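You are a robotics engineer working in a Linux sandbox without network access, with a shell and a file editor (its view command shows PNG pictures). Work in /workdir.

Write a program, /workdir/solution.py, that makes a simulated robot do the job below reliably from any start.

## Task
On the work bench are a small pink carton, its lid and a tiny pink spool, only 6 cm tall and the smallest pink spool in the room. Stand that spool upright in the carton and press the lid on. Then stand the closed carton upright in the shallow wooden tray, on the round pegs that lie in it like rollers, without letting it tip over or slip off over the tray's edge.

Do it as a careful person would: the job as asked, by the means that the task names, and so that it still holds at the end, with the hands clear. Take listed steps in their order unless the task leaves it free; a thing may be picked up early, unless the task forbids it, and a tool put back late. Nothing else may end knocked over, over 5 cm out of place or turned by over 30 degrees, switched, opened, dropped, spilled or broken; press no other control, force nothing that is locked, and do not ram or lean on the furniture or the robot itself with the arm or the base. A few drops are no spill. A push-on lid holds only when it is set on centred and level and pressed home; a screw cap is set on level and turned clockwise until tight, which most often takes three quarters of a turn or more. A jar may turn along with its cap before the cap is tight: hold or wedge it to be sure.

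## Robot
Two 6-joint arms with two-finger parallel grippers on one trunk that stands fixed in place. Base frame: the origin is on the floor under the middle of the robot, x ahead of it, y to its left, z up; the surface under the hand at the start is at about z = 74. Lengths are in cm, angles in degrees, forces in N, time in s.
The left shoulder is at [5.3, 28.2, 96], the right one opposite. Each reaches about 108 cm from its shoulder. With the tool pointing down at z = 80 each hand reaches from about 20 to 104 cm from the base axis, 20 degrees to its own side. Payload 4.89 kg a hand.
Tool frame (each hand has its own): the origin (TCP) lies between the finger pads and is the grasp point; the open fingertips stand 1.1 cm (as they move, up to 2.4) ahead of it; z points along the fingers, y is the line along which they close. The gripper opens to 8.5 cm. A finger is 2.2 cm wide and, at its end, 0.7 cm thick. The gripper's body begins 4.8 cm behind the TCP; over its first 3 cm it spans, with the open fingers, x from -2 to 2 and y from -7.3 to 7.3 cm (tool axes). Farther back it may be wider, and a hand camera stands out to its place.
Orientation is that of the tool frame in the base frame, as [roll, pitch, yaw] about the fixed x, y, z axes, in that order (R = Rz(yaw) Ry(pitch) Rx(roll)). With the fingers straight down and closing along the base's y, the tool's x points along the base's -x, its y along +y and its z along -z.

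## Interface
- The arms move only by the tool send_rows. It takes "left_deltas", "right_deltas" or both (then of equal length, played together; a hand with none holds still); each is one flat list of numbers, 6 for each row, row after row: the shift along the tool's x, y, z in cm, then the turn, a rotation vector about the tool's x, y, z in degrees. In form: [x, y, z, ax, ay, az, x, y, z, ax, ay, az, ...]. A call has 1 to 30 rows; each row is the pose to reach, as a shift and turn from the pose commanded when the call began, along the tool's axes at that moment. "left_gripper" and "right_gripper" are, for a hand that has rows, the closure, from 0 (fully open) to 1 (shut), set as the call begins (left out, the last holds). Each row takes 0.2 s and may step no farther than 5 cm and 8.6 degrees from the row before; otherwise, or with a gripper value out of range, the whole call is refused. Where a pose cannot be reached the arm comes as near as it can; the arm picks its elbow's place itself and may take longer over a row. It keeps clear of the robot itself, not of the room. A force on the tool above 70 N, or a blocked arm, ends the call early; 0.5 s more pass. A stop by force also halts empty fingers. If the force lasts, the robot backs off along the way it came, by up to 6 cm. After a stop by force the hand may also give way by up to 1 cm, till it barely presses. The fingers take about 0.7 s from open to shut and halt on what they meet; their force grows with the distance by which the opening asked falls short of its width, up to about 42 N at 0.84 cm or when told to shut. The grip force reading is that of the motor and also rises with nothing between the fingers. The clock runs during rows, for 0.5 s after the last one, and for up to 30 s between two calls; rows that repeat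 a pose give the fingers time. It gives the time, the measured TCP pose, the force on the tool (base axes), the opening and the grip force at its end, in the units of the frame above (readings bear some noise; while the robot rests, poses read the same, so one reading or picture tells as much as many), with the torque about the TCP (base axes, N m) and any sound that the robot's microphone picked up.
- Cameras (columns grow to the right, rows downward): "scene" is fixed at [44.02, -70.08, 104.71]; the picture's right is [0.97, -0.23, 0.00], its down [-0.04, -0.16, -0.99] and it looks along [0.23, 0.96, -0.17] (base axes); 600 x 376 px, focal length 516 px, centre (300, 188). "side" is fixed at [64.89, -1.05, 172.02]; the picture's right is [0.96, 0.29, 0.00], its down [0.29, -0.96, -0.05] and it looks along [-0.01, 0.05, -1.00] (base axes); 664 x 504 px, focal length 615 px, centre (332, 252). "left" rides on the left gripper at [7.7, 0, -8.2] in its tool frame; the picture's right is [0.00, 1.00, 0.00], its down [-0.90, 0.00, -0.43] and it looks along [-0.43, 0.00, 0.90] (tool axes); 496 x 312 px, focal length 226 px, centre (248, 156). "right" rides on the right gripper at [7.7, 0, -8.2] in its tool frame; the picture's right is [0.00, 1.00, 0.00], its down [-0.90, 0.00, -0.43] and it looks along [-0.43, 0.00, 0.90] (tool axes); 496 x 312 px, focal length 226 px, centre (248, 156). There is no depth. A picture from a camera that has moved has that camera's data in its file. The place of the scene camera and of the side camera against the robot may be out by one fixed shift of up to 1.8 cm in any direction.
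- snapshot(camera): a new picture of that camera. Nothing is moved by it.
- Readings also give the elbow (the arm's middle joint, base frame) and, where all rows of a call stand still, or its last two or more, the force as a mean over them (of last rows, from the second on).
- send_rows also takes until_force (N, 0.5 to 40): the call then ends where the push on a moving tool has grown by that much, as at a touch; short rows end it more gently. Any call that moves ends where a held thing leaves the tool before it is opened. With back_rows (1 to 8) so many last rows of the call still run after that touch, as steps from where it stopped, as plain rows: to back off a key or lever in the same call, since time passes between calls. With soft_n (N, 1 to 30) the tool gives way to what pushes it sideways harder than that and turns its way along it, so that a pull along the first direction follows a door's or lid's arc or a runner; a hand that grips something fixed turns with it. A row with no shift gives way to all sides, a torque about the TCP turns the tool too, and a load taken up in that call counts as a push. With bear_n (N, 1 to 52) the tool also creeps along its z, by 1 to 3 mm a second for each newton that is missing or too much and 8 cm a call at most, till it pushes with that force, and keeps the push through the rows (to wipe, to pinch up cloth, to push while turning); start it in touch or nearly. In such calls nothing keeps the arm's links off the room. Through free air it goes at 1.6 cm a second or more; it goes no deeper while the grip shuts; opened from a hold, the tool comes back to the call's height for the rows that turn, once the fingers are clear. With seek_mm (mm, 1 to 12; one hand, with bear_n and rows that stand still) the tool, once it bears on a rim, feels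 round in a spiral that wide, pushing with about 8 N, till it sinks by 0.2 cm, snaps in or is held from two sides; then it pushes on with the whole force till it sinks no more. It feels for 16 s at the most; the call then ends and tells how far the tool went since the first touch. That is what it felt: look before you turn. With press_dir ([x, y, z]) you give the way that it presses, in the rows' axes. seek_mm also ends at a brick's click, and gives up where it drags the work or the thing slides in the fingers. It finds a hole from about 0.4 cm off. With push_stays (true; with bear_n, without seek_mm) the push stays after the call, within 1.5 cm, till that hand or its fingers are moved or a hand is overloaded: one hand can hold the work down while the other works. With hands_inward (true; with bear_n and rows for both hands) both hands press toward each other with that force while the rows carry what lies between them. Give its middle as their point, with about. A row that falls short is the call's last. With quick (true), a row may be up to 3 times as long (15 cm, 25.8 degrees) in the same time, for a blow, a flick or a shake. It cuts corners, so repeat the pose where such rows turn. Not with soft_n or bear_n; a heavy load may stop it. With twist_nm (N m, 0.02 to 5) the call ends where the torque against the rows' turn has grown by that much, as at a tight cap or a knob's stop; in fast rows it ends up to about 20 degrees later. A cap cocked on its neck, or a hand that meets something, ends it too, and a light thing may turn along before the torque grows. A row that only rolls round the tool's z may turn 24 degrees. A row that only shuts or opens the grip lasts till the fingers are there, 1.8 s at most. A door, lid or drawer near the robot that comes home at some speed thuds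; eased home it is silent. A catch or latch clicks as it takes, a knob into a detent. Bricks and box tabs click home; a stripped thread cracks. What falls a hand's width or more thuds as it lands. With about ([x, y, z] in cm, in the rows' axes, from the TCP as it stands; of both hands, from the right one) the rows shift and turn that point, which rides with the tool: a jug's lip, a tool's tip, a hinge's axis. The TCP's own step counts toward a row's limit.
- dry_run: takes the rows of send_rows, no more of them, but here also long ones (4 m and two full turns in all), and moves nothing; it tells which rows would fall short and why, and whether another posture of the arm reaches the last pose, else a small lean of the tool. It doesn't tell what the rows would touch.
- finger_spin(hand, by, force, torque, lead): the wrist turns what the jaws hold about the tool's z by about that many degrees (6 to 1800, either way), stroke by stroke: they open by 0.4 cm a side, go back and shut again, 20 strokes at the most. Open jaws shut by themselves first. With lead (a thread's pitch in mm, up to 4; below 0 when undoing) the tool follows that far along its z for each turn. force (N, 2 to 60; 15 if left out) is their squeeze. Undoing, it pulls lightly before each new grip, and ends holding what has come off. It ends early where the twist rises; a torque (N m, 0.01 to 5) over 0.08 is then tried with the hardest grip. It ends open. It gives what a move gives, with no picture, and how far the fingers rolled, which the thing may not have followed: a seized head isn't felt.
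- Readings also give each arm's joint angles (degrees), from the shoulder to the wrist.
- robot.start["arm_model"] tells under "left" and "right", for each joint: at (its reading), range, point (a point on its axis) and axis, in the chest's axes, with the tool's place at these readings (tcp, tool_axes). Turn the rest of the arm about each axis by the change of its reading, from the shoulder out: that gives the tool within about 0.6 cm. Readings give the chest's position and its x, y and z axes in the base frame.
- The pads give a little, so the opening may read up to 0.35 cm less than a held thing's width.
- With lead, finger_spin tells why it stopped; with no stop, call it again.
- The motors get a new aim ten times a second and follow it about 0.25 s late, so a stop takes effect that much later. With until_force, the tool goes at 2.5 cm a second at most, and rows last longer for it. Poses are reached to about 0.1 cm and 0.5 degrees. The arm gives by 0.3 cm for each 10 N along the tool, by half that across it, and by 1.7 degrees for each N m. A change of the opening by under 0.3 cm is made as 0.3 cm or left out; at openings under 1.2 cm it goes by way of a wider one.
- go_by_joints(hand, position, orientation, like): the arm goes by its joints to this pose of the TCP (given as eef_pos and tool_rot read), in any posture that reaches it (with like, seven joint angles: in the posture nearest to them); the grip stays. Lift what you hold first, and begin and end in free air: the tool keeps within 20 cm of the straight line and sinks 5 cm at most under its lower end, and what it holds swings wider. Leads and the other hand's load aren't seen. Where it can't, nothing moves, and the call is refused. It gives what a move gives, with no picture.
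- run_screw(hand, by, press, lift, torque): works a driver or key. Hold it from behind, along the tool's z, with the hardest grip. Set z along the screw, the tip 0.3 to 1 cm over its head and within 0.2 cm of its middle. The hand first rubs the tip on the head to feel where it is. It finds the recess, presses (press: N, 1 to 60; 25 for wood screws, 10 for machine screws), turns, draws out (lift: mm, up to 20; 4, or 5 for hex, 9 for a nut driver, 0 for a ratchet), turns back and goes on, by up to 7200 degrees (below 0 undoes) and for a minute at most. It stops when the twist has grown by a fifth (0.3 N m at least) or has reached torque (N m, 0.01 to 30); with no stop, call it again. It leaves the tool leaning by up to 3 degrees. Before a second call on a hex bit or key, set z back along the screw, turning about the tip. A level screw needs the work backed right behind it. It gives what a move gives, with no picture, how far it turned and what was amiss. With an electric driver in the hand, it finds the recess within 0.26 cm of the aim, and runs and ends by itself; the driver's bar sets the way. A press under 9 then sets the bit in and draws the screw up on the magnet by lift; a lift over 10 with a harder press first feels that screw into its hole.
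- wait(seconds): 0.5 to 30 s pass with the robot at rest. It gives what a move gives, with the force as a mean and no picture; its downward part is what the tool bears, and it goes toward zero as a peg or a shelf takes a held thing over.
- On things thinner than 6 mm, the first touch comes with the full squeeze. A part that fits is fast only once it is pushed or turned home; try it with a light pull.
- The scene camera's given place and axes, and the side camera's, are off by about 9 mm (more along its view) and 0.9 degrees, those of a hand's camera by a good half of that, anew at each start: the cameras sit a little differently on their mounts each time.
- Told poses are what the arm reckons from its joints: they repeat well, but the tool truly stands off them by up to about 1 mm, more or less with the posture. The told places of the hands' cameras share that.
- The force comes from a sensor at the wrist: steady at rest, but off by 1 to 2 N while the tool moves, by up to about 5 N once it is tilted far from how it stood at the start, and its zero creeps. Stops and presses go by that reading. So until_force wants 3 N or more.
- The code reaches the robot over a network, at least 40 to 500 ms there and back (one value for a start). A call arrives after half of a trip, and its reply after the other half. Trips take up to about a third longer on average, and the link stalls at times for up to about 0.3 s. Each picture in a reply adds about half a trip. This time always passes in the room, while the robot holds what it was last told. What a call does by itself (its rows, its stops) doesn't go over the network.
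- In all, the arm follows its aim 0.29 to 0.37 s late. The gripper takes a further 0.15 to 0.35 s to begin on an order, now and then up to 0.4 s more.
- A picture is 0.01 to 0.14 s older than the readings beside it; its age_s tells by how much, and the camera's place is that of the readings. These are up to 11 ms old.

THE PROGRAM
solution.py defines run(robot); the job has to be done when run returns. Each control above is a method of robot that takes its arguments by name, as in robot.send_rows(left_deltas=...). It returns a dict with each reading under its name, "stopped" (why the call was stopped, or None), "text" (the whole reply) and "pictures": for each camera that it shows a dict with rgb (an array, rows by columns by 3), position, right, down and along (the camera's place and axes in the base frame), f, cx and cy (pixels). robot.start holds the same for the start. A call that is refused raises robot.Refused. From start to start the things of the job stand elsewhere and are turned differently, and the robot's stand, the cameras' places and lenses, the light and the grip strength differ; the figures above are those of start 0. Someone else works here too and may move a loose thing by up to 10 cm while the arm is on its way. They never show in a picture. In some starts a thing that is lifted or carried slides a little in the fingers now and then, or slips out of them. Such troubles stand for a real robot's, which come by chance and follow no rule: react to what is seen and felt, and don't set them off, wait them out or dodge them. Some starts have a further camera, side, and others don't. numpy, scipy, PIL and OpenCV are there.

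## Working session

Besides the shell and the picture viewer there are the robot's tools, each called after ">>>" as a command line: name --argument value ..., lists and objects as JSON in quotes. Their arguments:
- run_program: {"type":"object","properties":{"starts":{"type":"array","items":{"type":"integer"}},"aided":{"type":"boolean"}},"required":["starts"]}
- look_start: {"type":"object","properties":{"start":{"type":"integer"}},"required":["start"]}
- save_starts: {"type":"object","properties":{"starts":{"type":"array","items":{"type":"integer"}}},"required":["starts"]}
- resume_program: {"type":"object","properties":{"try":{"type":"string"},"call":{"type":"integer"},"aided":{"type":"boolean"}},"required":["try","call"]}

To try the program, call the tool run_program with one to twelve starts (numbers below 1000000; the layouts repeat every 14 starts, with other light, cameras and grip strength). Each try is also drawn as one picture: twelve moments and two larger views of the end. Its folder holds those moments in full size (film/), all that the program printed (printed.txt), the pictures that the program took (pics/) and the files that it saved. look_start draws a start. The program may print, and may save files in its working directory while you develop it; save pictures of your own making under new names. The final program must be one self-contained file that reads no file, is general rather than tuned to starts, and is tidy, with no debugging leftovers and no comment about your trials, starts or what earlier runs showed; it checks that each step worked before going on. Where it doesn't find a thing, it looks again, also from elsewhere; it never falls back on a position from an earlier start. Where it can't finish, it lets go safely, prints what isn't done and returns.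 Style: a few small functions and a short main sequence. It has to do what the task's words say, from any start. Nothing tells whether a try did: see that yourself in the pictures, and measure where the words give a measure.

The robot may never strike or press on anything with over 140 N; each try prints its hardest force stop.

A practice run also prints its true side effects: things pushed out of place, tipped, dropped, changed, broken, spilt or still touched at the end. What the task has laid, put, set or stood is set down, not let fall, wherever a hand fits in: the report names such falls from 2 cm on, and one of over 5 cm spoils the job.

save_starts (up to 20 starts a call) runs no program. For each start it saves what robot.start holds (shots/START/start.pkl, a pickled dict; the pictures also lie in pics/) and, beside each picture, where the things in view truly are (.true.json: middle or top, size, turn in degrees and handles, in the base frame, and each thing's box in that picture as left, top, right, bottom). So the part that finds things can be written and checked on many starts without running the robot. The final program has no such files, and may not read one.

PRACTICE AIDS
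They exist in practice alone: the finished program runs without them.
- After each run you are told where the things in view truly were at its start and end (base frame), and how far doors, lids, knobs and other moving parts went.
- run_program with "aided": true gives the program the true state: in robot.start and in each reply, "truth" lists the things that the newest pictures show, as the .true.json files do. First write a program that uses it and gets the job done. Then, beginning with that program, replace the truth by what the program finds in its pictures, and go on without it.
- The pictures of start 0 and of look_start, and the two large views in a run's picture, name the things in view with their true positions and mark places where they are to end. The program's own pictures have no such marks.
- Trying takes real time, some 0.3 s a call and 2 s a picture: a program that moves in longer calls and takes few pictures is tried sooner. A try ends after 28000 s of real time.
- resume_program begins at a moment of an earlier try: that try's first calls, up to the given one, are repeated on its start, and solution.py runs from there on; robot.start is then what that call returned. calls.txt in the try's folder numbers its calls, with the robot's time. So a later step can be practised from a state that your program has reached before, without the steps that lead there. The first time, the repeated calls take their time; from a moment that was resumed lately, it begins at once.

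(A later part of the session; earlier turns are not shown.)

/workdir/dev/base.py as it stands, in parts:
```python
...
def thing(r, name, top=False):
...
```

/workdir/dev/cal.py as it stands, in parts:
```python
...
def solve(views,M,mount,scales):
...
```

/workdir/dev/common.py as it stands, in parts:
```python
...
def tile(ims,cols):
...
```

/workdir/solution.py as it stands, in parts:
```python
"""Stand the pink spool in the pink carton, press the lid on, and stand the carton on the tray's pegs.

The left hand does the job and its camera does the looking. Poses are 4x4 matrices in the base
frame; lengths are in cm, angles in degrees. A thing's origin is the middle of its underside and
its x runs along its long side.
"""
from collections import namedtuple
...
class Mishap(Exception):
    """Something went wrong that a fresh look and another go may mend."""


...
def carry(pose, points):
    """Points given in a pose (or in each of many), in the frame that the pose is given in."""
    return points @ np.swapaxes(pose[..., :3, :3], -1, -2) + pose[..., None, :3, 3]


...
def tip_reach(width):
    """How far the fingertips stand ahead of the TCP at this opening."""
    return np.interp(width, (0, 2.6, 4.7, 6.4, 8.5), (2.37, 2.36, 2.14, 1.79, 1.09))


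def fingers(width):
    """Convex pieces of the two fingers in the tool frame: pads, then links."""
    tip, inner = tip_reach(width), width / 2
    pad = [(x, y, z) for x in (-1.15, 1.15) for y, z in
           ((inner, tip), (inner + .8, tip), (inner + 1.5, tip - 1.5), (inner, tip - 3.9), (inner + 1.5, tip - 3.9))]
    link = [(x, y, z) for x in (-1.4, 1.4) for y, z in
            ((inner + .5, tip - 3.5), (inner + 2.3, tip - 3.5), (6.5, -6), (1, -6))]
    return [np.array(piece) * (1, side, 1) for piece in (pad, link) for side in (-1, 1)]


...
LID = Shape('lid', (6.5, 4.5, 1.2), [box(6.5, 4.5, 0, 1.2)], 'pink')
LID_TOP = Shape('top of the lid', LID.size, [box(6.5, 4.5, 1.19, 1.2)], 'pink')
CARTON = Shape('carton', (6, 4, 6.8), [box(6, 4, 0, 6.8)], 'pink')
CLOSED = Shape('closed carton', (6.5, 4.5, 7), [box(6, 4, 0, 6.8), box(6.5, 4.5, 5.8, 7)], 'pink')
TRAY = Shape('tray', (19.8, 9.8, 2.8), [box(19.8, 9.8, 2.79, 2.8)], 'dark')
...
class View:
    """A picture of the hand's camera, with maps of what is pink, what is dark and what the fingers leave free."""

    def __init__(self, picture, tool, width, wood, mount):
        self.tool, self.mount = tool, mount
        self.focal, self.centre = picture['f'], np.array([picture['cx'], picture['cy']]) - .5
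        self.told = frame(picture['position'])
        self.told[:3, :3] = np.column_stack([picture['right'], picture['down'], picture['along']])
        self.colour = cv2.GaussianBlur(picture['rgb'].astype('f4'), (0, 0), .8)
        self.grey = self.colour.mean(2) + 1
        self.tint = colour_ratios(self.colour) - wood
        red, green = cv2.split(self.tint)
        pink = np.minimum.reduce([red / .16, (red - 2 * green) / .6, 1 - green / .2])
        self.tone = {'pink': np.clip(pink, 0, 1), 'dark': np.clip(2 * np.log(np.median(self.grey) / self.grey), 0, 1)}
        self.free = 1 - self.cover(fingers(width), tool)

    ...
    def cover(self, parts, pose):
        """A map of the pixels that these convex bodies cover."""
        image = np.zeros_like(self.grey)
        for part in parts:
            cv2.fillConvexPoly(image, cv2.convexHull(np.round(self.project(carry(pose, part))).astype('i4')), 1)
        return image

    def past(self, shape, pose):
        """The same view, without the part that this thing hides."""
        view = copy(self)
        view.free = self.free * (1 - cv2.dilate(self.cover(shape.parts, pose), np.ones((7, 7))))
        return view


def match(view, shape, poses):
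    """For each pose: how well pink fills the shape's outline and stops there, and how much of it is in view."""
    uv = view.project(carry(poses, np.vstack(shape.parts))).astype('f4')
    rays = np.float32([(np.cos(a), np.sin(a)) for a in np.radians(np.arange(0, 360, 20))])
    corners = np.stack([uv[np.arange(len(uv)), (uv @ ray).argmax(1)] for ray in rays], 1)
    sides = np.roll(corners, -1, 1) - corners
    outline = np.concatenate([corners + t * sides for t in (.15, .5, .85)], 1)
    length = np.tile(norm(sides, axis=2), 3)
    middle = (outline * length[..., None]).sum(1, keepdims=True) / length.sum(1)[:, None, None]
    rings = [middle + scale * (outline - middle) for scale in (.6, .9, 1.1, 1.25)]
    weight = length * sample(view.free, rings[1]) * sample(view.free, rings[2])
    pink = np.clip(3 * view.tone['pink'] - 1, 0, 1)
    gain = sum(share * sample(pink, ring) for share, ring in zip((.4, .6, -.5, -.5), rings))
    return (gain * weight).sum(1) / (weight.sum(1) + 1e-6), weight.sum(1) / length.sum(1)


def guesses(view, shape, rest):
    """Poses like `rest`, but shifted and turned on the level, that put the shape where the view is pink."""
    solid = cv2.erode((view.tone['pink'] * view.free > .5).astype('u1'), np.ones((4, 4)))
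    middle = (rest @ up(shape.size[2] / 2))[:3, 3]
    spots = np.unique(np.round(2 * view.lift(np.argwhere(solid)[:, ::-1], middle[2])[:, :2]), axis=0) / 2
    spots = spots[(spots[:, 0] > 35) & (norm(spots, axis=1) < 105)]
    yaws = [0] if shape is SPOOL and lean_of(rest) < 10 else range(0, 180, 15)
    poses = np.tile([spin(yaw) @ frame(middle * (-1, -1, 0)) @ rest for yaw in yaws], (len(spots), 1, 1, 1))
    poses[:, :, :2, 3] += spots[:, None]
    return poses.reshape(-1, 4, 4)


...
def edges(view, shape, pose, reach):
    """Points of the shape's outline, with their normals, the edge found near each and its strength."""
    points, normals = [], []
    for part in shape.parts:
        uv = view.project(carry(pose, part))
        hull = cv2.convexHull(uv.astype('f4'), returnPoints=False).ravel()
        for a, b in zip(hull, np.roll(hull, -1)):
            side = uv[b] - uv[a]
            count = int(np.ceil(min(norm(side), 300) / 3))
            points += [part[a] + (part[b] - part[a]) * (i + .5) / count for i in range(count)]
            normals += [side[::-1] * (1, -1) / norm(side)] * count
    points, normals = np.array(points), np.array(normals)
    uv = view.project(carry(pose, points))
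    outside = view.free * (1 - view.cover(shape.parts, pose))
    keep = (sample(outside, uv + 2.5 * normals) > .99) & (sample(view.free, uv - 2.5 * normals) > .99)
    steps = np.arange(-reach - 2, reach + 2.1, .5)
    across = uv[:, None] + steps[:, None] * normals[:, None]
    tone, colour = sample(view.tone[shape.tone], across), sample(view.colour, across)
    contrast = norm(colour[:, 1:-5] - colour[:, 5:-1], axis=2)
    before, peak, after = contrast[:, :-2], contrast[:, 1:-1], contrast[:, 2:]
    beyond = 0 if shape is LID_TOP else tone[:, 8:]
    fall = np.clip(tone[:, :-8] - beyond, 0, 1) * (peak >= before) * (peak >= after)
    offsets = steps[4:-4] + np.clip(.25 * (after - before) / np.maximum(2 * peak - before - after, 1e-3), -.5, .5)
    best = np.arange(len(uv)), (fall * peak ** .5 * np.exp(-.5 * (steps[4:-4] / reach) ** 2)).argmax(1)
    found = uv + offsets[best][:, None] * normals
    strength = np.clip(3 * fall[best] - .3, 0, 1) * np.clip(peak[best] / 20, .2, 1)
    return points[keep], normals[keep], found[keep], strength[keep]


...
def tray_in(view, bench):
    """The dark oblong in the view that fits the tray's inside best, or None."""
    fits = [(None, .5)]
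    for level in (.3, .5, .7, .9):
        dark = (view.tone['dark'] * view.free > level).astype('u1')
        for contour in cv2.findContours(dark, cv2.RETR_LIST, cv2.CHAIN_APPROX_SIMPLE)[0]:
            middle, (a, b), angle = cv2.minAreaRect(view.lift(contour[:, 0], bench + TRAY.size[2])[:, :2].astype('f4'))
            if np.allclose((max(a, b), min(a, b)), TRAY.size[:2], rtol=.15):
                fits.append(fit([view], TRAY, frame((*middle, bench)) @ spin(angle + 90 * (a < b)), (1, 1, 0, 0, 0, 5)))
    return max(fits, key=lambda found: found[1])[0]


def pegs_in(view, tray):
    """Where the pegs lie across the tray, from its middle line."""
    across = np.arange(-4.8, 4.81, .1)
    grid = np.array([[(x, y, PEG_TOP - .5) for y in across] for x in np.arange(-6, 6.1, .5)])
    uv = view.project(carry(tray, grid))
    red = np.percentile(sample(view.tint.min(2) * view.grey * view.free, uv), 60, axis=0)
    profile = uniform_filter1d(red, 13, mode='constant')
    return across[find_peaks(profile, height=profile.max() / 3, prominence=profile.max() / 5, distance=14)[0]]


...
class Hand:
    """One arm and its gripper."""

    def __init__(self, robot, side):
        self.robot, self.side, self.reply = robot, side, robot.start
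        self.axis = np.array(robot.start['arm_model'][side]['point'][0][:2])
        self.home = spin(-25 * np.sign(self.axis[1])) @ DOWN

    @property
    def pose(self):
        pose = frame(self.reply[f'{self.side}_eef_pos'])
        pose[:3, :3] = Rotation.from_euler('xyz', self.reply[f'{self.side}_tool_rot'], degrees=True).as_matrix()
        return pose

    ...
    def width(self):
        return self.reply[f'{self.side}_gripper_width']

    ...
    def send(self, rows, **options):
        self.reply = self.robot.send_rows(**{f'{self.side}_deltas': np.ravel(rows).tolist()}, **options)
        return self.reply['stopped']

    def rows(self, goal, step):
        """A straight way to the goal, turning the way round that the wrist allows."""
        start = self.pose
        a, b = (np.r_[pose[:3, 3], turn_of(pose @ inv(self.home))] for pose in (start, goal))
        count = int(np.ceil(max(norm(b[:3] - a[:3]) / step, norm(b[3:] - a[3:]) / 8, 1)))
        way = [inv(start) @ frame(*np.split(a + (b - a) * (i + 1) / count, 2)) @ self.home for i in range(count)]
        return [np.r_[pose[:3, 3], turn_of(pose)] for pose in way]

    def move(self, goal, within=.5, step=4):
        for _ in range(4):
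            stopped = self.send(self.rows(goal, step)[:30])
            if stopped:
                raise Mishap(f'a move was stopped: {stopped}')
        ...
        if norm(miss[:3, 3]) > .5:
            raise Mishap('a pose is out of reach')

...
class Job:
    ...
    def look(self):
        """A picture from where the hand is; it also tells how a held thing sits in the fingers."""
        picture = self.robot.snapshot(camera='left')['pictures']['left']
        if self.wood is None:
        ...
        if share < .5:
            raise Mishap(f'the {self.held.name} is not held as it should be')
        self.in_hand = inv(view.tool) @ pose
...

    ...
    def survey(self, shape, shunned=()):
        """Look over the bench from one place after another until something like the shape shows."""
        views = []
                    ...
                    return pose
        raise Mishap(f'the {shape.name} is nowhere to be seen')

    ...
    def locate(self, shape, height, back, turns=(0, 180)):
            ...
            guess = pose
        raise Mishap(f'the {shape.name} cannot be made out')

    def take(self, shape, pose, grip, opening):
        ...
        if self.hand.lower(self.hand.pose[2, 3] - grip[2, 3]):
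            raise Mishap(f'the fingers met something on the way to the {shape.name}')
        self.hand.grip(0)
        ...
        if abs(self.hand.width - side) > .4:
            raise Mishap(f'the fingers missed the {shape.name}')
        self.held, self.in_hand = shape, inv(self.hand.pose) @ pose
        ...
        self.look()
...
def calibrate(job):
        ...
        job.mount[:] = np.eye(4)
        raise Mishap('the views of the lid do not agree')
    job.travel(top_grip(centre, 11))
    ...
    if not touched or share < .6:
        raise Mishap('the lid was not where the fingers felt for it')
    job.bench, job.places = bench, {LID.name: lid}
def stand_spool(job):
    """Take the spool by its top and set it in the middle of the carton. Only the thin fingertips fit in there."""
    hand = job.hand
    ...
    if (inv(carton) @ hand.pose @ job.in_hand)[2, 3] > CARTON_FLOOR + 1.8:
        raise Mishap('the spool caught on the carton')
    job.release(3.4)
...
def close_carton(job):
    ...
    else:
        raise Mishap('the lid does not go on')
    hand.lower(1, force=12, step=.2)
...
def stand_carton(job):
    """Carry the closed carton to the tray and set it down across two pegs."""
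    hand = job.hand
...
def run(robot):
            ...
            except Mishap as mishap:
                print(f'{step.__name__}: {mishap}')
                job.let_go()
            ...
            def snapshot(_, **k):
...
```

View /workdir/dev/m2.png

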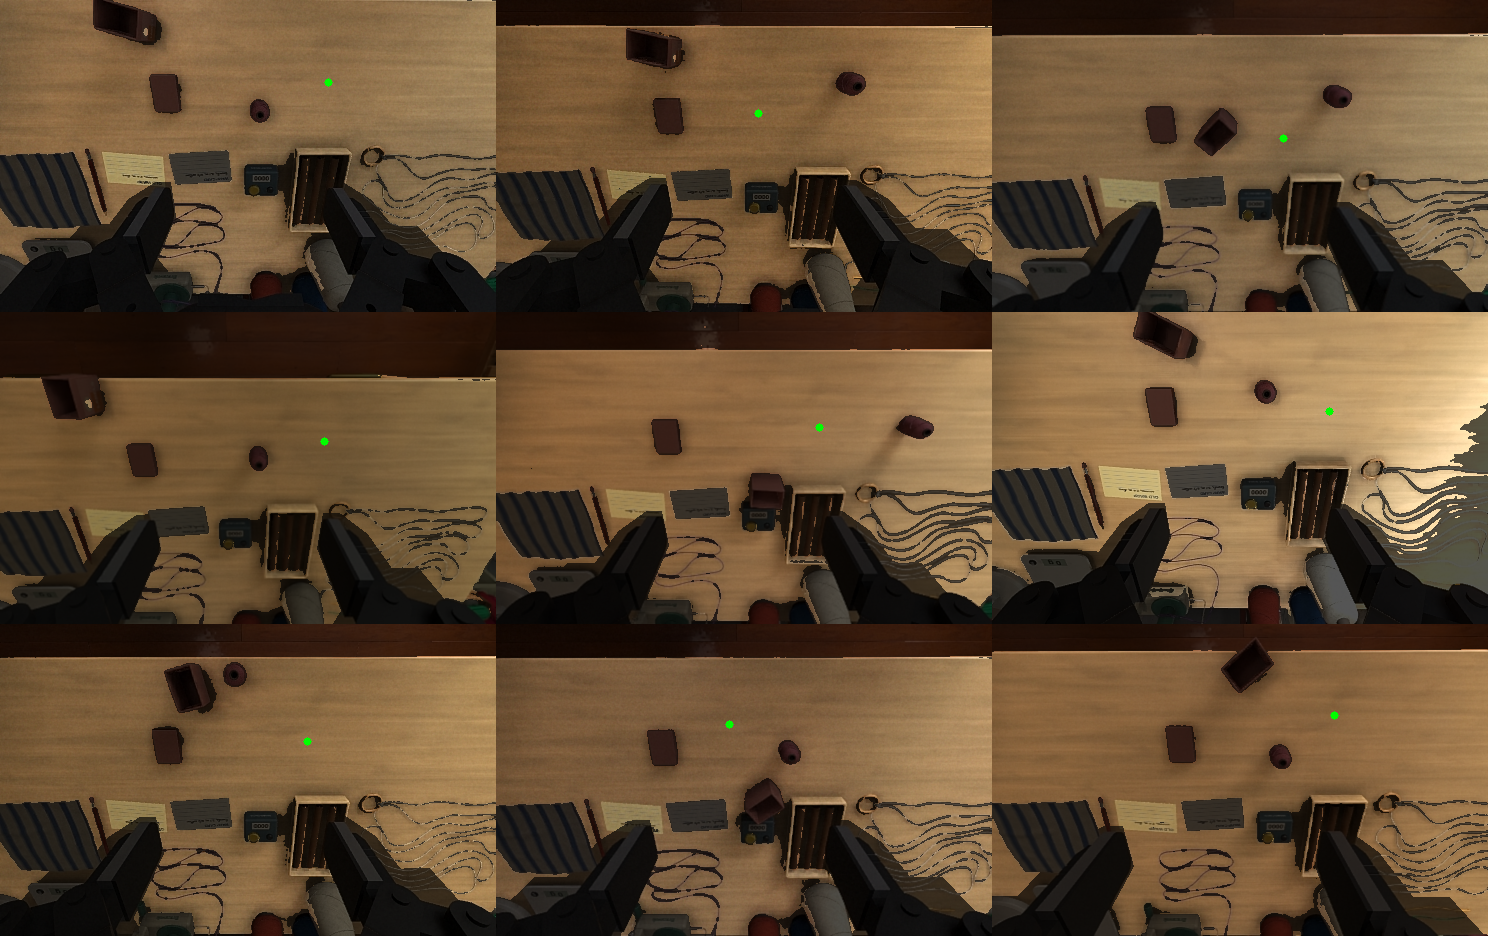

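```bash
cd /workdir && cp dev/main.py dev/good_013.py && cat > dev/main.py <<'EOF'
"""Stand the pink spool in the pink carton, press the lid on, and stand the carton on the tray's pegs.

The left hand does the job and its camera does the looking. Poses are 4x4 matrices in the base
frame; lengths are in cm, angles in degrees. A thing's origin is the middle of its underside and
its x runs along its long side.
"""
from contextlib import suppress
from copy import copy
from itertools import product

import cv2
import numpy as np
from numpy.linalg import inv, norm
from scipy.ndimage import distance_transform_edt, uniform_filter1d
from scipy.signal import find_peaks
from scipy.spatial.transform import Rotation


class Mishap(Exception):
    """Something went wrong that a fresh look and another go may mend."""


# ---------------------------------------------------------------- geometry

def frame(shift=(0, 0, 0), turn=(0, 0, 0)):
    pose = np.eye(4)
    pose[:3, :3] = Rotation.from_rotvec(turn, degrees=True).as_matrix()
    pose[:3, 3] = shift
    return pose


def up(height):
    return frame((0, 0, height))


def spin(angle):
    return frame(turn=(0, 0, angle))


def turn_of(pose):
    return Rotation.from_matrix(pose[:3, :3]).as_rotvec(degrees=True)


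def yaw_of(pose):
    return np.degrees(np.arctan2(-pose[0, 1], pose[1, 1]))


def upright(pose):
    return pose[2, 2] > .9


def apart(a, b):
    return norm(a[:2, 3] - b[:2, 3])


def carry(pose, points):
    """Points given in a pose (or in each of many), in the frame that the pose is given in."""
    return points @ np.swapaxes(pose[..., :3, :3], -1, -2) + pose[..., None, :3, 3]


def box(length, width, low, high):
    return np.array(list(product((-length / 2, length / 2), (-width / 2, width / 2), (low, high))))


def rings(*profile):
    angles = np.radians(np.arange(0, 360, 20))
    return np.array([(radius * np.cos(a), radius * np.sin(a), height) for radius, height in profile for a in angles])


# ---------------------------------------------------------------- the things and the hand

class Shape:
    """A thing's size and convex parts, the heights over the bench that it may rest at and the ways it may topple."""

    def __init__(self, name, size, parts, heights=(0,), falls=(), symmetry=180, tone='pink'):
        self.name, self.size, self.parts, self.symmetry, self.tone = name, np.array(size), parts, symmetry, tone
        lies = [frame(turn=turn) for turn in ((0, 0, 0), *falls)]
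        self.rests = [up(height - carry(lie, np.vstack(parts))[:, 2].min()) @ lie for height in heights for lie in lies]

    def gap(self, pose, points):
        """How near the points come to the thing at this pose."""
        return (abs(carry(inv(pose @ up(self.size[2] / 2)), points)) - self.size / 2).max(1).min()


CARTON_FLOOR, LID_SEAT, RIM, PEG_TOP = .4, 5.8, 6.8, 2
SPOOL = Shape('spool', (2.8, 2.8, 5.7), [rings((.65, 0), (1.4, .3), (1.6, .9), (1.6, 4.6), (1.3, 5.3), (.65, 5.7))],
              falls=[(0, 90, 0)], symmetry=30)
LID = Shape('lid', (6.5, 4.5, 1.2), [box(6.5, 4.5, 0, 1.2)], heights=(0, (LID_SEAT + RIM) / 2, LID_SEAT, RIM))
LID_TOP = Shape('top of the lid', LID.size, [box(6.5, 4.5, 1.19, 1.2)])
CARTON = Shape('carton', (6, 4, RIM), [box(6, 4, 0, RIM)])
CLOSED = Shape('closed carton', (6.5, 4.5, 7), [box(6, 4, 0, RIM), box(6.5, 4.5, LID_SEAT, 7)], heights=(0, PEG_TOP),
               falls=[(87.5, 0, 0), (-87.5, 0, 0), (0, 87.5, 0), (0, -87.5, 0)])
TRAY = Shape('tray', (19.8, 9.8, 2.8), [box(19.8, 9.8, 2.79, 2.8)], tone='dark')

DOWN = frame(turn=(0, 180, 0))
OPEN, REACH, HEADROOM = 8.5, 89, 8.5
PARKING = (45, -50, 110)
LOOKOUTS = [(60, 24, 108), (60, 2, 108), (60, -20, 108), (48, -14, 106), (48, 18, 106), (66, 46, 108), (80, 18, 108),
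            (74, -5, 106)]


def tip_reach(width):
    """How far the fingertips stand ahead of the TCP at this opening."""
    return np.interp(width, (0, 2.6, 4.7, 6.4, 8.5), (2.37, 2.36, 2.14, 1.79, 1.09))


def fingers(width):
    """Convex pieces of the two fingers in the tool frame: pads, then links."""
    tip, inner = tip_reach(width), width / 2
    pad = ((inner, tip), (inner + .8, tip), (inner + 1.5, tip - 1.5), (inner, tip - 3.9), (inner + 1.5, tip - 3.9))
    link = ((inner + .5, tip - 3.5), (inner + 2.3, tip - 3.5), (6.5, -6), (1, -6))
    return [np.array([(x, side * y, z) for x in (-half, half) for y, z in outline])
            for half, outline in ((1.15, pad), (1.4, link)) for side in (-1, 1)]


def hand_underside(width):
    """Points under the fingertips, the links and the camera of a hand that is about to grip this width."""
    tip = tip_reach(width)
    slabs = ((-1.1, 1.1, width / 2 + 2.5, tip), (-2, 2, 7.3, tip - 3.5), (-6, 10, 4, -8))
    return np.array([(x, y, z) for back, front, half, z in slabs
                     for x in np.linspace(back, front, 7) for y in np.linspace(-half, half, 9)])


def grips(shape, pose, depths, tilts):
    """Tool poses from above that pinch a thing with the fingertips so deep under its top, and the width they hold."""
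    for turn, depth, tilt in product(range(0, 360, min(shape.symmetry, 90)), depths, tilts):
        width = shape.size[0 if turn % 180 else 1]
        pinch = pose @ up(shape.size[2] - depth + .5) @ spin(turn) @ frame(turn=(0, tilt, 0)) @ DOWN
        if abs(pinch[2, 1]) < .1 and pinch[2, 2] < -.6:
            yield pinch @ up(.5 - tip_reach(width)), width


# ---------------------------------------------------------------- seeing

def colour_ratios(rgb):
    logs = np.log(rgb.astype('f4') + 4)
    return logs[..., :2] - logs[..., 1:]


def sample(image, uv):
    """The image's values at a row or a grid of points; 0 outside it."""
    grid = uv.reshape(len(uv), -1, 2).astype('f4')
    return cv2.remap(image, grid, None, cv2.INTER_LINEAR).reshape(uv.shape[:-1] + image.shape[2:])


class View:
    """A picture of the hand's camera, with maps of what is pink, what is dark and what the fingers leave free."""

    def __init__(self, picture, tool, width, wood, mount):
        self.tool, self.mount = tool, mount
        self.focal, self.centre = picture['f'], np.array([picture['cx'], picture['cy']]) - .5
        self.told = frame(picture['position'])
        self.told[:3, :3] = np.column_stack([picture['right'], picture['down'], picture['along']])
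        self.colour = cv2.GaussianBlur(picture['rgb'].astype('f4'), (0, 0), .8)
        self.grey = self.colour.mean(2) + 1
        self.tint = colour_ratios(self.colour) - wood
        red, green = cv2.split(self.tint)
        pink = np.minimum.reduce([red / .16, (red - 2 * green) / .6, 1 - green / .2])
        self.tone = {'pink': np.clip(pink, 0, 1), 'dark': np.clip(2 * np.log(np.median(self.grey) / self.grey), 0, 1)}
        self.free = 1 - self.cover(fingers(width), tool)

    def project(self, points):
        local = carry(inv(self.told @ self.mount), points)
        return self.centre + self.focal * local[..., :2] / np.maximum(local[..., 2:], .5)

    def lift(self, uv, height):
        """The points at this height that show at these pixels."""
        camera = self.told @ self.mount
        rays = np.column_stack([(uv - self.centre) / self.focal, np.ones(len(uv))]) @ camera[:3, :3].T
        return camera[:3, 3] + rays * (height - camera[2, 3]) / np.minimum(rays[:, 2:], -.1)

    def cover(self, parts, pose):
        """A map of the pixels that these convex bodies cover."""
        image = np.zeros_like(self.grey)
        for part in parts:
            cv2.fillConvexPoly(image, cv2.convexHull(np.round(self.project(carry(pose, part))).astype('i4')), 1)
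        return image

    def past(self, shape, pose):
        """The same view, without the part that this thing hides."""
        view = copy(self)
        view.free = self.free * (1 - cv2.dilate(self.cover(shape.parts, pose), np.ones((7, 7))))
        return view


def match(view, shape, poses):
    """For each pose: how well pink fills the shape's outline and stops there, and how much of it is in view."""
    uv = view.project(carry(poses, np.vstack(shape.parts))).astype('f4')
    corners = np.stack([uv[np.arange(len(uv)), (uv @ ray).argmax(1)] for ray in rings((1, 0))[:, :2].astype('f4')], 1)
    sides = np.roll(corners, -1, 1) - corners
    outline = np.concatenate([corners + part * sides for part in (.15, .5, .85)], 1)
    length = np.tile(norm(sides, axis=2), 3)
    middle = (outline * length[..., None]).sum(1, keepdims=True) / length.sum(1)[:, None, None]
    loops = [middle + scale * (outline - middle) for scale in (.6, .9, 1.1, 1.25)]
    weight = length * sample(view.free, loops[1]) * sample(view.free, loops[2])
    pink = np.clip(3 * view.tone['pink'] - 1, 0, 1)
    gain = sum(share * sample(pink, loop) for share, loop in zip((.4, .6, -.5, -.5), loops))
    return (gain * weight).sum(1) / (weight.sum(1) + 1e-6), weight.sum(1) / length.sum(1)


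def guesses(view, shape, rest):
    """Poses like `rest`, but shifted and turned on the level, that put the shape where the view is pink."""
    solid = cv2.erode((view.tone['pink'] * view.free > .5).astype('u1'), np.ones((4, 4)))
    middle = (rest @ up(shape.size[2] / 2))[:3, 3]
    spots = np.unique(np.round(2 * view.lift(np.argwhere(solid)[:, ::-1], middle[2])[:, :2]), axis=0) / 2
    spots = spots[(spots[:, 0] > 35) & (norm(spots, axis=1) < 105)]
    yaws = [0] if shape is SPOOL and upright(rest) else range(0, 180, 15)
    poses = np.tile([spin(yaw) @ frame(middle * (-1, -1, 0)) @ rest for yaw in yaws], (len(spots), 1, 1, 1))
    poses[:, :, :2, 3] += spots[:, None]
    return poses.reshape(-1, 4, 4)


def search(views, shape, rest, shunned=()):
    """How well a pink shape that rests in this way can agree with all the views, and the pose in which it does."""
    poses = np.concatenate([guesses(view, shape, rest) for view in views[-2:]])
    for spot in shunned:
        poses = poses[norm(poses[:, :2, 3] - spot[:2, 3], axis=1) > 3]
    found = [(0, rest)]
    for start in range(0, len(poses), 4000):
        chunk = poses[start:start + 4000]
        scores, shares = np.array([match(view, shape, chunk) for view in views]).swapaxes(0, 1)
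        weights = np.clip(2 * shares - 1, 0, 1)
        total = (scores * weights).sum(0) / np.maximum(weights.sum(0), min(len(views), 2) * .8)
        found.append((total.max(), chunk[total.argmax()]))
    return best(found)


def best(found):
    return max(found, key=lambda scored: scored[0])


def edges(view, shape, pose, reach):
    """Points of the shape's outline, with their normals, the edge found near each and its strength."""
    points, normals = [], []
    for part in shape.parts:
        uv = view.project(carry(pose, part))
        hull = cv2.convexHull(uv.astype('f4'), returnPoints=False).ravel()
        for a, b in zip(hull, np.roll(hull, -1)):
            side = uv[b] - uv[a]
            count = int(np.ceil(min(norm(side), 300) / 3))
            points += [part[a] + (part[b] - part[a]) * (i + .5) / count for i in range(count)]
            normals += [side[::-1] * (1, -1) / norm(side)] * count
    points, normals = np.array(points), np.array(normals)
    uv = view.project(carry(pose, points))
    outside = view.free * (1 - view.cover(shape.parts, pose))
    keep = (sample(outside, uv + 2.5 * normals) > .99) & (sample(view.free, uv - 2.5 * normals) > .99)
    steps = np.arange(-reach - 2, reach + 2.1, .5)
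    across = uv[:, None] + steps[:, None] * normals[:, None]
    tone, colour = sample(view.tone[shape.tone], across), sample(view.colour, across)
    contrast = norm(colour[:, 1:-5] - colour[:, 5:-1], axis=2)
    before, peak, after = contrast[:, :-2], contrast[:, 1:-1], contrast[:, 2:]
    beyond = 0 if shape is LID_TOP else tone[:, 8:]
    fall = np.clip(tone[:, :-8] - beyond, 0, 1) * (peak >= before) * (peak >= after)
    offsets = steps[4:-4] + np.clip(.25 * (after - before) / np.maximum(2 * peak - before - after, 1e-3), -.5, .5)
    chosen = np.arange(len(uv)), (fall * peak ** .5 * np.exp(-.5 * (steps[4:-4] / reach) ** 2)).argmax(1)
    found = uv + offsets[chosen][:, None] * normals
    strength = np.clip(3 * fall[chosen] - .3, 0, 1) * np.clip(peak[chosen] / 20, .2, 1)
    return points[keep], normals[keep], found[keep], strength[keep]


def fit(views, shape, guess, slack, about=None, mount_slack=(0,) * 6):
    """Lay the shape's outline on the edges in the views. Gives the share of it that lies on an edge, and the pose.

    slack is how far the pose may stray from the guess (shift and turn, in the frame `about`). mount_slack is the
    same for the camera on its mount, which the views share and which is corrected in place.
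    """
    scale, mount = np.r_[slack, mount_slack], views[0].mount.copy()
    about, loose = frame(guess[:3, 3]) if about is None else about, np.flatnonzero(scale)

    def settle(x):
        step = np.zeros(12)
        step[loose] = x * scale[loose]
        views[0].mount[:] = mount @ frame(step[6:9], step[9:])
        return about @ frame(step[:3], step[3:6]) @ inv(about) @ guess

    def misses(x):
        pose = settle(x)
        return np.concatenate([((view.project(carry(pose, points)) - found) * normals).sum(1)
                               for view, (points, normals, found, _) in zip(views, seen)])

    x = np.zeros(len(loose))
    for reach in (12, 8, 5, 3, 2.5, 2.5):
        seen = [edges(view, shape, settle(x), reach) for view in views]
        strength = np.concatenate([found[3] for found in seen])
        for _ in range(3):
            miss = misses(x)
            slope = np.column_stack([(misses(x + 1e-3 * unit) - miss) / 1e-3 for unit in np.eye(len(x))])
            weighted = slope.T * strength / (1 + (3 * miss / reach) ** 2)
            x -= np.linalg.solve(weighted @ slope + np.eye(len(x)), weighted @ miss + x)
    on_edge = (abs(misses(x)) < (2.2 if shape is SPOOL else 1.3)) & (strength > .1)
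    return on_edge.sum() / max(len(on_edge), 20), settle(x)


def thing_in(view, shape, guess, bench, doubt):
    """A thing's exact pose in a close view, at the guess or resting elsewhere, or None. doubt is that of heights."""
    if shape is TRAY:
        return tray_in(view, bench)
    slack = (1, 1, doubt, 0, 0, 10)
    found = [(.7, None), fit([view], shape, guess, slack)]
    for rest in shape.rests:
        if best(found)[0] < .85:
            found.append(fit([view], shape, search([view], shape, up(bench) @ rest)[1], slack))
    pose = best(found)[1]
    if pose is not None:
        pose[2, 3] = min((bench + rest[2, 3] for rest in shape.rests), key=lambda height: abs(height - pose[2, 3]))
    return pose


def held_in(view, shape, guess):
    """The pose of a thing between the fingers, at the guess or slid or swung from there, or None."""
    pads, slack = view.tool @ up(1.8), (.1, .1, .1, .3, 1.5, 1)
    found = [(.5, None), fit([view], shape, guess, slack, pads)]
    if best(found)[0] < .75:
        shifts = np.arange(-1.5, 1.6, .25)
        slides = np.array([frame((x, 0, z), (0, swing, 0)) for x, z, swing in product(shifts, shifts, range(-30, 31, 5))])
        poses = pads @ slides @ inv(pads) @ guess
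        share, pose = fit([view], shape, poses[match(view, shape, poses)[0].argmax()], slack, pads)
        found.append((share - .1, pose))
    return best(found)[1]


def tray_in(view, bench):
    """The dark oblong in the view that fits the tray's inside best, or None."""
    found = [(.5, None)]
    for level in (.3, .5, .7, .9):
        dark = (view.tone['dark'] * view.free > level).astype('u1')
        for contour in cv2.findContours(dark, cv2.RETR_LIST, cv2.CHAIN_APPROX_SIMPLE)[0]:
            middle, (a, b), angle = cv2.minAreaRect(view.lift(contour[:, 0], bench + TRAY.size[2])[:, :2].astype('f4'))
            if np.allclose((max(a, b), min(a, b)), TRAY.size[:2], rtol=.15):
                guess = frame((*middle, bench)) @ spin(angle + 90 * (a < b))
                found.append(fit([view], TRAY, guess, (1, 1, 0, 0, 0, 5)))
    return best(found)[1]


def pegs_in(view, tray):
    """Where the pegs lie across the tray, from its middle line."""
    across = np.arange(-4.8, 4.81, .1)
    grid = np.array([[(x, y, PEG_TOP - .5) for y in across] for x in np.arange(-6, 6.1, .5)])
    red = np.percentile(sample(view.tint.min(2) * view.grey * view.free, view.project(carry(tray, grid))), 60, axis=0)
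    profile = uniform_filter1d(red, 13, mode='constant')
    return across[find_peaks(profile, height=profile.max() / 3, prominence=profile.max() / 5, distance=14)[0]]


def spool_stands_in(carton, view):
    """Whether the dark core of an upright spool shows in its ring of yarn inside the carton."""
    spots = np.array([[(x, y, CARTON_FLOOR + SPOOL.size[2])] for x in np.arange(-1.3, 1.31, .1)
                      for y in np.arange(-.5, .51, .1)])
    core, yarn = (sample(view.colour[..., 0], view.project(carry(carton, spots + rings(ring))))
                  for ring in ((.2, 0), (1.05, -.2)))
    return ((np.percentile(yarn, 20, axis=1) + 10) / (core.mean(1) + 10)).max() > 1.8


def bare_spot(view, bench):
    """The place near the arm with the widest stretch of bare wood round it."""
    grid = np.array([[(x, y, bench) for y in np.arange(-20, 30, .5)] for x in np.arange(40, 82, .5)])
    bare = (norm(view.tint, axis=2) < .15) * (view.tone['dark'] < .9) * view.free
    room = distance_transform_edt(np.pad(sample(bare, view.project(grid)) > .5, 1))[1:-1, 1:-1]
    return frame(grid[np.unravel_index(room.argmax(), room.shape)])


# ---------------------------------------------------------------- moving

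class Hand:
    """One arm and its gripper."""

    def __init__(self, robot, side):
        self.robot, self.side, self.reply = robot, side, robot.start
        self.shoulder = np.array(robot.start['arm_model'][side]['point'][0][:2])
        self.home = spin(-25 * np.sign(self.shoulder[1])) @ DOWN

    @property
    def pose(self):
        pose = frame(self.reply[f'{self.side}_eef_pos'])
        pose[:3, :3] = Rotation.from_euler('xyz', self.reply[f'{self.side}_tool_rot'], degrees=True).as_matrix()
        return pose

    @property
    def height(self):
        return self.pose[2, 3]

    @property
    def width(self):
        return self.reply[f'{self.side}_gripper_width']

    def bearing(self, pose):
        x, y = pose[:2, 3] - self.shoulder
        return np.degrees(np.arctan2(y, x))

    def overreach(self, pose):
        """How far a tool at this pose would draw the wrist beyond its easy reach."""
        return max(0, norm((pose @ up(-22))[:2, 3] - self.shoulder) - REACH)

    def strain(self, pose):
        """How awkward a pose is for the arm: a twisted wrist a little, the end of its range or reach a lot."""
        twist = abs(yaw_of(spin(-self.bearing(pose) / 2) @ pose))
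        return twist / 90 + max(0, twist - 135) + 2 * self.overreach(pose)

    def send(self, rows, **options):
        self.reply = self.robot.send_rows(**{f'{self.side}_deltas': np.ravel(rows).tolist()}, **options)
        return self.reply['stopped']

    def rows(self, goal, step):
        """A straight way to the goal, turning the way round that the wrist allows."""
        start = self.pose
        a, b = (np.r_[pose[:3, 3], turn_of(pose @ inv(self.home))] for pose in (start, goal))
        count = int(np.ceil(max(norm(b[:3] - a[:3]) / step, norm(b[3:] - a[3:]) / 8, 1)))
        way = [inv(start) @ frame(*np.split(a + (b - a) * (i + 1) / count, 2)) @ self.home for i in range(count)]
        return [np.r_[pose[:3, 3], turn_of(pose)] for pose in way]

    def move(self, goal, within=.5, step=4):
        for _ in range(4):
            if self.send(self.rows(goal, step)[:30]):
                raise Mishap(f'a move was stopped: {self.reply["stopped"]}')
            miss = inv(goal) @ self.pose
            if norm(miss[:3, 3]) < within and norm(turn_of(miss)) < 8 * within:
                return
        if norm(miss[:3, 3]) > .5:
            raise Mishap('a pose is out of reach')

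    def lower(self, height, force=4, step=.5):
        """Go straight down to this height or to a touch; True if it was a touch."""
        depth = self.height - height
        return bool(self.send(self.rows(up(-depth) @ self.pose, max(step, depth / 29)), until_force=force))

    def rise(self, height):
        if self.height < height - .3:
            self.move(up(height - self.height) @ self.pose, step=2)

    def grip(self, opening):
        self.send(np.zeros(6), **{f'{self.side}_gripper': float(np.clip(1 - opening / OPEN, 0, 1))})


class Job:
    """The robot and what it has learnt about the bench and the things on it."""

    def __init__(self, robot):
        self.robot, self.hand = robot, Hand(robot, 'left')
        self.bench, self.doubt, self.mount, self.wood = 74, .3, np.eye(4), None
        self.places, self.held, self.in_hand = {}, None, None

    @property
    def clear_height(self):
        """The height at which the hand and its load pass over everything."""
        return self.bench + HEADROOM + (tip_reach(0) if self.held is None else max(2.4, norm(self.in_hand[:3, 3])))

    def travel(self, goal):
        """Go to a pose in free air: at a clear height at least, and no farther out than the arm reaches easily."""
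        inward = spin(self.hand.bearing(goal))[:3, 0] * -self.hand.overreach(goal)
        self.hand.rise(self.clear_height)
        self.hand.move(frame(inward) @ up(max(0, self.clear_height - goal[2, 3])) @ goal)

    def look(self, place=None):
        """A picture from this place, or from where the hand is. It also tells how a held thing sits in the fingers."""
        if place is not None:
            self.travel(place)
        picture = self.robot.snapshot(camera='left')['pictures']['left']
        if self.wood is None:
            self.wood = np.median(colour_ratios(picture['rgb'][60:180]), axis=(0, 1))
        view = View(picture, self.hand.pose, self.hand.width, self.wood, self.mount)
        if self.held is None:
            return view
        pose = held_in(view, self.held, view.tool @ self.in_hand) if self.hand.width > 1 else None
        if pose is None:
            raise Mishap(f'the {self.held.name} is not held as it should be')
        self.in_hand = inv(view.tool) @ pose
        return view.past(self.held, pose)

    def survey(self, shape, shunned=()):
        """Look over the bench from one place after another until something like the shape shows."""
        views = []
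        for place in LOOKOUTS:
            views.append(self.look(frame(place) @ DOWN))
            if shape is TRAY:
                pose = tray_in(views[-1], self.bench)
            else:
                rests = shape.rests[:2] if len(views) > 2 else []
                pose = best([(.45, None)] + [search(views, shape, up(self.bench) @ rest, shunned) for rest in rests])[1]
            if pose is not None:
                return pose
        raise Mishap(f'the {shape.name} is nowhere to be seen')

    def locate(self, shape, turn=0):
        """Find a thing and measure it from close above, with the hand so turned to it. Gives its pose and the view."""
        shunned, guess = [], self.places.pop(shape, None)
        for _ in range(8):
            fresh = guess is None
            guess = self.survey(shape, shunned) if fresh else guess
            above = frame((*(guess @ up(shape.size[2] / 2))[:2, 3], self.bench + 13)) @ spin(yaw_of(guess) + turn)
            stands = [above @ spin(half) @ frame((6, 0, 0)) @ DOWN for half in (0, 180)]
            view = self.look(min(stands, key=self.hand.strain))
            pose = thing_in(view, shape, guess, self.bench, self.doubt)
            if pose is not None and apart(pose, guess) < 1.5:
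                self.places[shape] = pose
                return pose, view
            if fresh and pose is None:
                shunned.append(guess)
            guess = pose
        raise Mishap(f'the {shape.name} cannot be made out')

    def trouble(self, shape, tool, width):
        """What speaks against handling a thing from this pose: strain, a long turn, a wide grip, too little room."""
        points = carry(tool, hand_underside(width))
        gaps = [other.gap(pose, points) for other, pose in self.places.items() if other is not shape]
        crowding = max(0, .8 - min(gaps, default=1)) + 3 * max(0, self.bench + .1 - points[:, 2].min())
        turning = norm(turn_of(inv(self.hand.pose) @ tool))
        return self.hand.strain(tool) + turning / 60 + 2 * (width - shape.size[1]) + 10 * crowding

    def take(self, shape, depths, tilts=(0,)):
        """Come down on a thing that has just been located, grip it and lift it."""
        hand, pose = self.hand, self.places[shape]
        tool, width = min(grips(shape, pose, depths, tilts), key=lambda grip: self.trouble(shape, *grip))
        hand.move(up(hand.height - tool[2, 3]) @ tool, within=.1)
        hand.grip(width + 2)
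        if hand.lower(tool[2, 3]):
            raise Mishap(f'the fingers met something on the way to the {shape.name}')
        hand.grip(0)
        if abs(hand.width - width) > .4:
            raise Mishap(f'the fingers missed the {shape.name}')
        self.held, self.in_hand = shape, inv(hand.pose) @ pose
        hand.rise(tool[2, 3] + 4)
        self.look()

    def tool_for(self, pose, any_turn=False):
        """The handiest tool pose that brings the held thing to this pose, or to one that looks the same."""
        turns = range(0, 360, 30 if any_turn else self.held.symmetry)
        tools = [pose @ spin(turn) @ inv(self.in_hand) for turn in turns]
        return min(tools, key=lambda tool: self.trouble(self.held, tool, self.hand.width))

    def release(self, play=1.5):
        """Open by this much, take the hand up and open it fully."""
        self.held = None
        self.hand.grip(self.hand.width + play)
        self.hand.rise(self.bench + 14)
        self.hand.grip(OPEN)

    def put(self, tool):
        """Set the held thing down, by feel, at this tool pose."""
        self.hand.move(up(2) @ tool, within=.1)
        if not self.hand.lower(tool[2, 3] - 1, force=3, step=.2) or self.hand.height > tool[2, 3] + .6:
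            raise Mishap(f'the {self.held.name} does not come to rest where it should')
        self.places[self.held] = tool @ self.in_hand
        self.release()

    def fetch(self, shape):
        """Locate a thing. If it has toppled or is out of easy reach, first stand it on a bare spot."""
        pose, view = self.locate(shape)
        if upright(pose) and not self.hand.overreach(pose):
            return pose, view
        spot = bare_spot(self.look(frame(LOOKOUTS[1]) @ DOWN), self.bench)
        self.locate(shape)
        self.take(shape, depths=(2.5, .6), tilts=(-25, 25) if upright(pose) else (-45, 45))
        self.travel(self.tool_for(spot, any_turn=True))
        self.look()
        self.put(self.tool_for(spot, any_turn=True))
        return self.locate(shape)

    def recover(self):
        """Put back what is still held, and take the hand clear."""
        with suppress(Mishap, self.robot.Refused):
            if self.held is not None:
                self.hand.grip(0)
            if self.held is not None and self.hand.width > 1:
                self.travel(self.places[self.held] @ inv(self.in_hand))
        with suppress(Mishap, self.robot.Refused):
            if self.held is not None and self.hand.width > 1:
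                self.hand.lower(self.bench, force=3, step=.3)
            self.release()


# ---------------------------------------------------------------- the steps

def calibrate(job):
    """Learn the bench's height and how the camera really sits, by seeing the lid from all sides and touching it."""
    hand, slack = job.hand, dict(slack=(1, 1, 0, 0, 0, 5), mount_slack=(.5, .5, .5, .4, .4, .4))
    Hand(job.robot, 'right').move(frame(PARKING) @ DOWN)
    job.mount[:] = np.eye(4)
    lid = job.fetch(LID)[0]
    centre = frame(lid[:3, 3]) @ spin(hand.bearing(lid))
    stands = ((0, 0, 24), (-90, 9, 14), (-90, 0, 11), (0, 0, 11), (90, 0, 11), (90, 9, 14), (155, 5, 11))
    views = [job.look(centre @ frame((-back, 0, height)) @ spin(turn) @ DOWN) for turn, back, height in stands]
    for count in (1, 3, 7, 7):
        share, lid = fit(views[:count], LID_TOP, lid, **slack)
    if share < .7:
        raise Mishap('the views of the lid do not agree')
    job.travel(centre @ DOWN)
    hand.grip(0)
    hand.move(centre @ up(6) @ DOWN)
    touched = hand.lower(job.bench + 2, force=3, step=.2)
    bench = hand.height - tip_reach(0) - LID.size[2] - .05
    job.release()
    share, lid = fit(views + [job.look()], LID_TOP, up(bench - lid[2, 3]) @ lid, **slack)
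    if not touched or share < .7 or fit([job.look()], LID, lid, slack['slack'])[0] < .7:
        raise Mishap('the lid was not where the fingers felt for it')
    job.bench, job.doubt, job.places = bench, .05, {LID: lid}


def stand_spool(job):
    """Take the spool by its top and set it in the middle of the carton. Only the thin fingertips fit in there."""
    hand = job.hand
    if spool_stands_in(*job.fetch(CARTON)):
        return
    job.fetch(SPOOL)
    job.take(SPOOL, depths=(.8,))
    carton = job.locate(CARTON, turn=90)[0]
    hand.move(job.tool_for(carton @ up(RIM + .7)), within=.08)
    hand.lower(job.bench + RIM - .5 + tip_reach(hand.width), force=3)
    if (hand.pose @ job.in_hand)[2, 3] > job.bench + CARTON_FLOOR + 1.8:
        raise Mishap('the spool caught on the carton')
    job.release(play=.6)
    del job.places[SPOOL]
    if not spool_stands_in(*job.locate(CARTON, turn=90)):
        raise Mishap('the spool does not stand in the carton')


def seat_lid(job):
    """Lower the held lid on the carton, a little to each side in turn, until it slips over the rim."""
    nudges = [(0, 0), (0, 0), (.12, 0), (-.12, 0), (0, .12), (0, -.12), *product((.15, -.15), repeat=2)]
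    for nudge in nudges:
        carton = job.locate(CARTON, turn=yaw_of(job.in_hand))[0]
        seated = job.tool_for(carton @ up(LID_SEAT)) @ frame((*nudge, 0))
        job.hand.move(up(1.6) @ seated, within=.04)
        job.hand.lower(seated[2, 3] - .4, step=.2)
        if job.hand.height < seated[2, 3] + .4:
            return carton
    raise Mishap('the lid does not go on')


def close_carton(job):
    """Set the lid on, centred and level, and press it home with the shut fingers."""
    hand = job.hand
    if hand.overreach(job.places.get(CARTON, hand.pose)):
        job.fetch(CARTON)
    job.fetch(LID)
    job.take(LID, depths=(.95,))
    carton = seat_lid(job)
    hand.lower(hand.height - 1, force=12, step=.2)
    job.places[LID] = carton @ up(LID_SEAT)
    job.release()
    hand.grip(0)
    top = job.bench + CLOSED.size[2] + tip_reach(0)
    hand.move(frame((*carton[:2, 3], top + 1.2)) @ spin(yaw_of(hand.pose)) @ DOWN, within=.2)
    if not hand.lower(top - 2.8, force=30, step=.3) or abs(hand.height - top) > .3:
        raise Mishap('the lid is not home')
    job.release()
    job.places = {CLOSED: carton}


def spot_on_pegs(job, tray, pegs):
    """Where in easy reach the carton, long side across the pegs, has the most to spare from tipping and from the edge."""
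    def margin(across):
        under = pegs[abs(pegs - across) < CARTON.size[0] / 2 - .2]
        support = min(across - under.min(), under.max() - across) if len(under) else -1
        return min(support, (TRAY.size[1] - CARTON.size[0]) / 2 - abs(across) + .9)

    across = max(np.arange(-1.6, 1.61, .05), key=margin)
    if margin(across) < .5:
        raise Mishap('no two pegs are seen that would bear the carton')
    spots = [tray @ frame((along, across, PEG_TOP)) @ spin(90) for along in sorted(range(-5, 6), key=abs)]
    return min(spots, key=lambda spot: job.hand.overreach(frame((1, 0, 0)) @ spot))


def stand_carton(job):
    """Carry the closed carton to the tray and set it down across two pegs."""
    job.places[TRAY] = job.survey(TRAY)
    job.fetch(CLOSED)
    job.take(CLOSED, depths=(2.6,))
    tray, view = job.locate(TRAY, turn=90)
    spot = spot_on_pegs(job, tray, pegs_in(view, tray))
    job.put(job.tool_for(spot))
    carton = job.locate(CLOSED)[0]
    if not upright(carton) or norm(carton[:3, 3] - spot[:3, 3]) > .8:
        raise Mishap('the carton does not stand where it was set')


def attempt(job, step, tries=4):
    for _ in range(tries):
        try:
            step(job)
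            return True
        except (Mishap, job.robot.Refused) as mishap:
            print(f'{step.__name__}: {mishap}')
            job.recover()
    return False


def run(robot):
    job = Job(robot)
    steps = [(calibrate, 'measure the bench'), (stand_spool, 'stand the spool in the carton'),
             (close_carton, 'press the lid on'), (stand_carton, 'stand the carton on the pegs')]
    while steps and attempt(job, steps[0][0]):
        steps.pop(0)
    with suppress(Mishap, robot.Refused):
        job.hand.rise(job.bench + 25)
    print('Not done: ' + ', '.join(task for _, task in steps) if steps else 'Done.')
EOF
cat > dev/debug.py <<'EOF'


_notes = open('notes.txt', 'w', buffering=1)
_log, FAULT = [], {}


def note(*a):
    import builtins
    builtins.print(*[np.round(np.float64(x), 2).tolist() if isinstance(x, (np.ndarray, float, np.floating)) else x for x in a], file=_notes)


def _brief(p):
    return None if p is None else np.r_[p[:3, 3], yaw_of(p), p[2, 2]]


def _wrap(owner, name, after):
    old = owner[name] if isinstance(owner, dict) else getattr(owner, name)

    def new(*a, **k):
        r = old(*a, **k)
        after(r, *a, **k)
        return r
    new.__name__ = name
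    owner.__setitem__(name, new) if isinstance(owner, dict) else setattr(owner, name, new)


_run, _job, _G = run, [], globals()
_wrap(Job, '__init__', lambda r, job, robot: _job.append(job))


def _view(r, v, picture, tool, width, wood, mount):
    job = _job[0]
    _log.append(dict(pic=picture, tool=tool, width=width, wood=wood, mount=mount.copy(), held=job.held and job.held.name, in_hand=job.in_hand, bench=job.bench))
    note('-- look', len(_log) - 1, 't', job.hand.reply['time'], _brief(tool))


_wrap(View, '__init__', _view)
_wrap(_G, 'fit', lambda r, views, shape, guess, *a, **k: note('   fit', shape.name, len(views), r[0], _brief(r[1]), *([views[0].mount[:3, 3], turn_of(views[0].mount)] if len(views) > 6 else [])))
_wrap(_G, 'held_in', lambda r, v, shape, g: note('held', shape.name, *([None] if r is None else [(inv(v.tool) @ r - inv(v.tool) @ g)[:3, 3], turn_of(inv(v.tool) @ r @ inv(g) @ v.tool)])))
_wrap(_G, 'search', lambda r, views, shape, *a: note('   search', shape.name, len(views), r[0], _brief(r[1])))
_wrap(_G, 'thing_in', lambda r, v, shape, *a: note('thing', shape.name, _brief(r)))
_wrap(_G, 'pegs_in', lambda r, v, tray: note('pegs', r))
_wrap(_G, 'spool_stands_in', lambda r, *a: note('core', r))
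_wrap(_G, 'bare_spot', lambda r, *a: note('bare', _brief(r)))
_wrap(Hand, 'lower', lambda r, hand, height, force=4, **k: note('lower', force, 'to', height, r, hand.height, 'w', hand.width, hand.reply['stopped']))
_wrap(Job, 'take', lambda r, job, shape, *a, **k: note('took', shape.name, job.hand.width, _brief(job.hand.pose)))


def run(robot):
    import pickle, traceback, builtins
    _G['print'] = lambda *a, **k: (builtins.print(*a, **k), note('##', *a))
    try:
        _run(robot)
    except Exception:
        print(traceback.format_exc())
    finally:
        pickle.dump(_log, open('log.pkl', 'wb'))
EOF
cat dev/main.py dev/debug.py > solution.py; wc -l dev/main.py; awk 'length>120{print FILENAME": "FNR}' dev/main.py; cd dev; python -c "
import main
for s in (main.SPOOL,main.LID,main.CLOSED): print([r[2,3].round(2) for r in s.rests])"
```

```text
694 dev/main.py
dev/main.py: 315
dev/main.py: 649
[np.float64(0.0), np.float64(1.6)]
[np.float64(0.0), np.float64(6.3), np.float64(5.8), np.float64(6.8)]
[np.float64(0.0), np.float64(2.0), np.float64(2.0), np.float64(3.0), np.float64(3.0), np.float64(2.0), np.float64(4.0), np.float64(4.0), np.float64(5.0), np.float64(5.0)]
```

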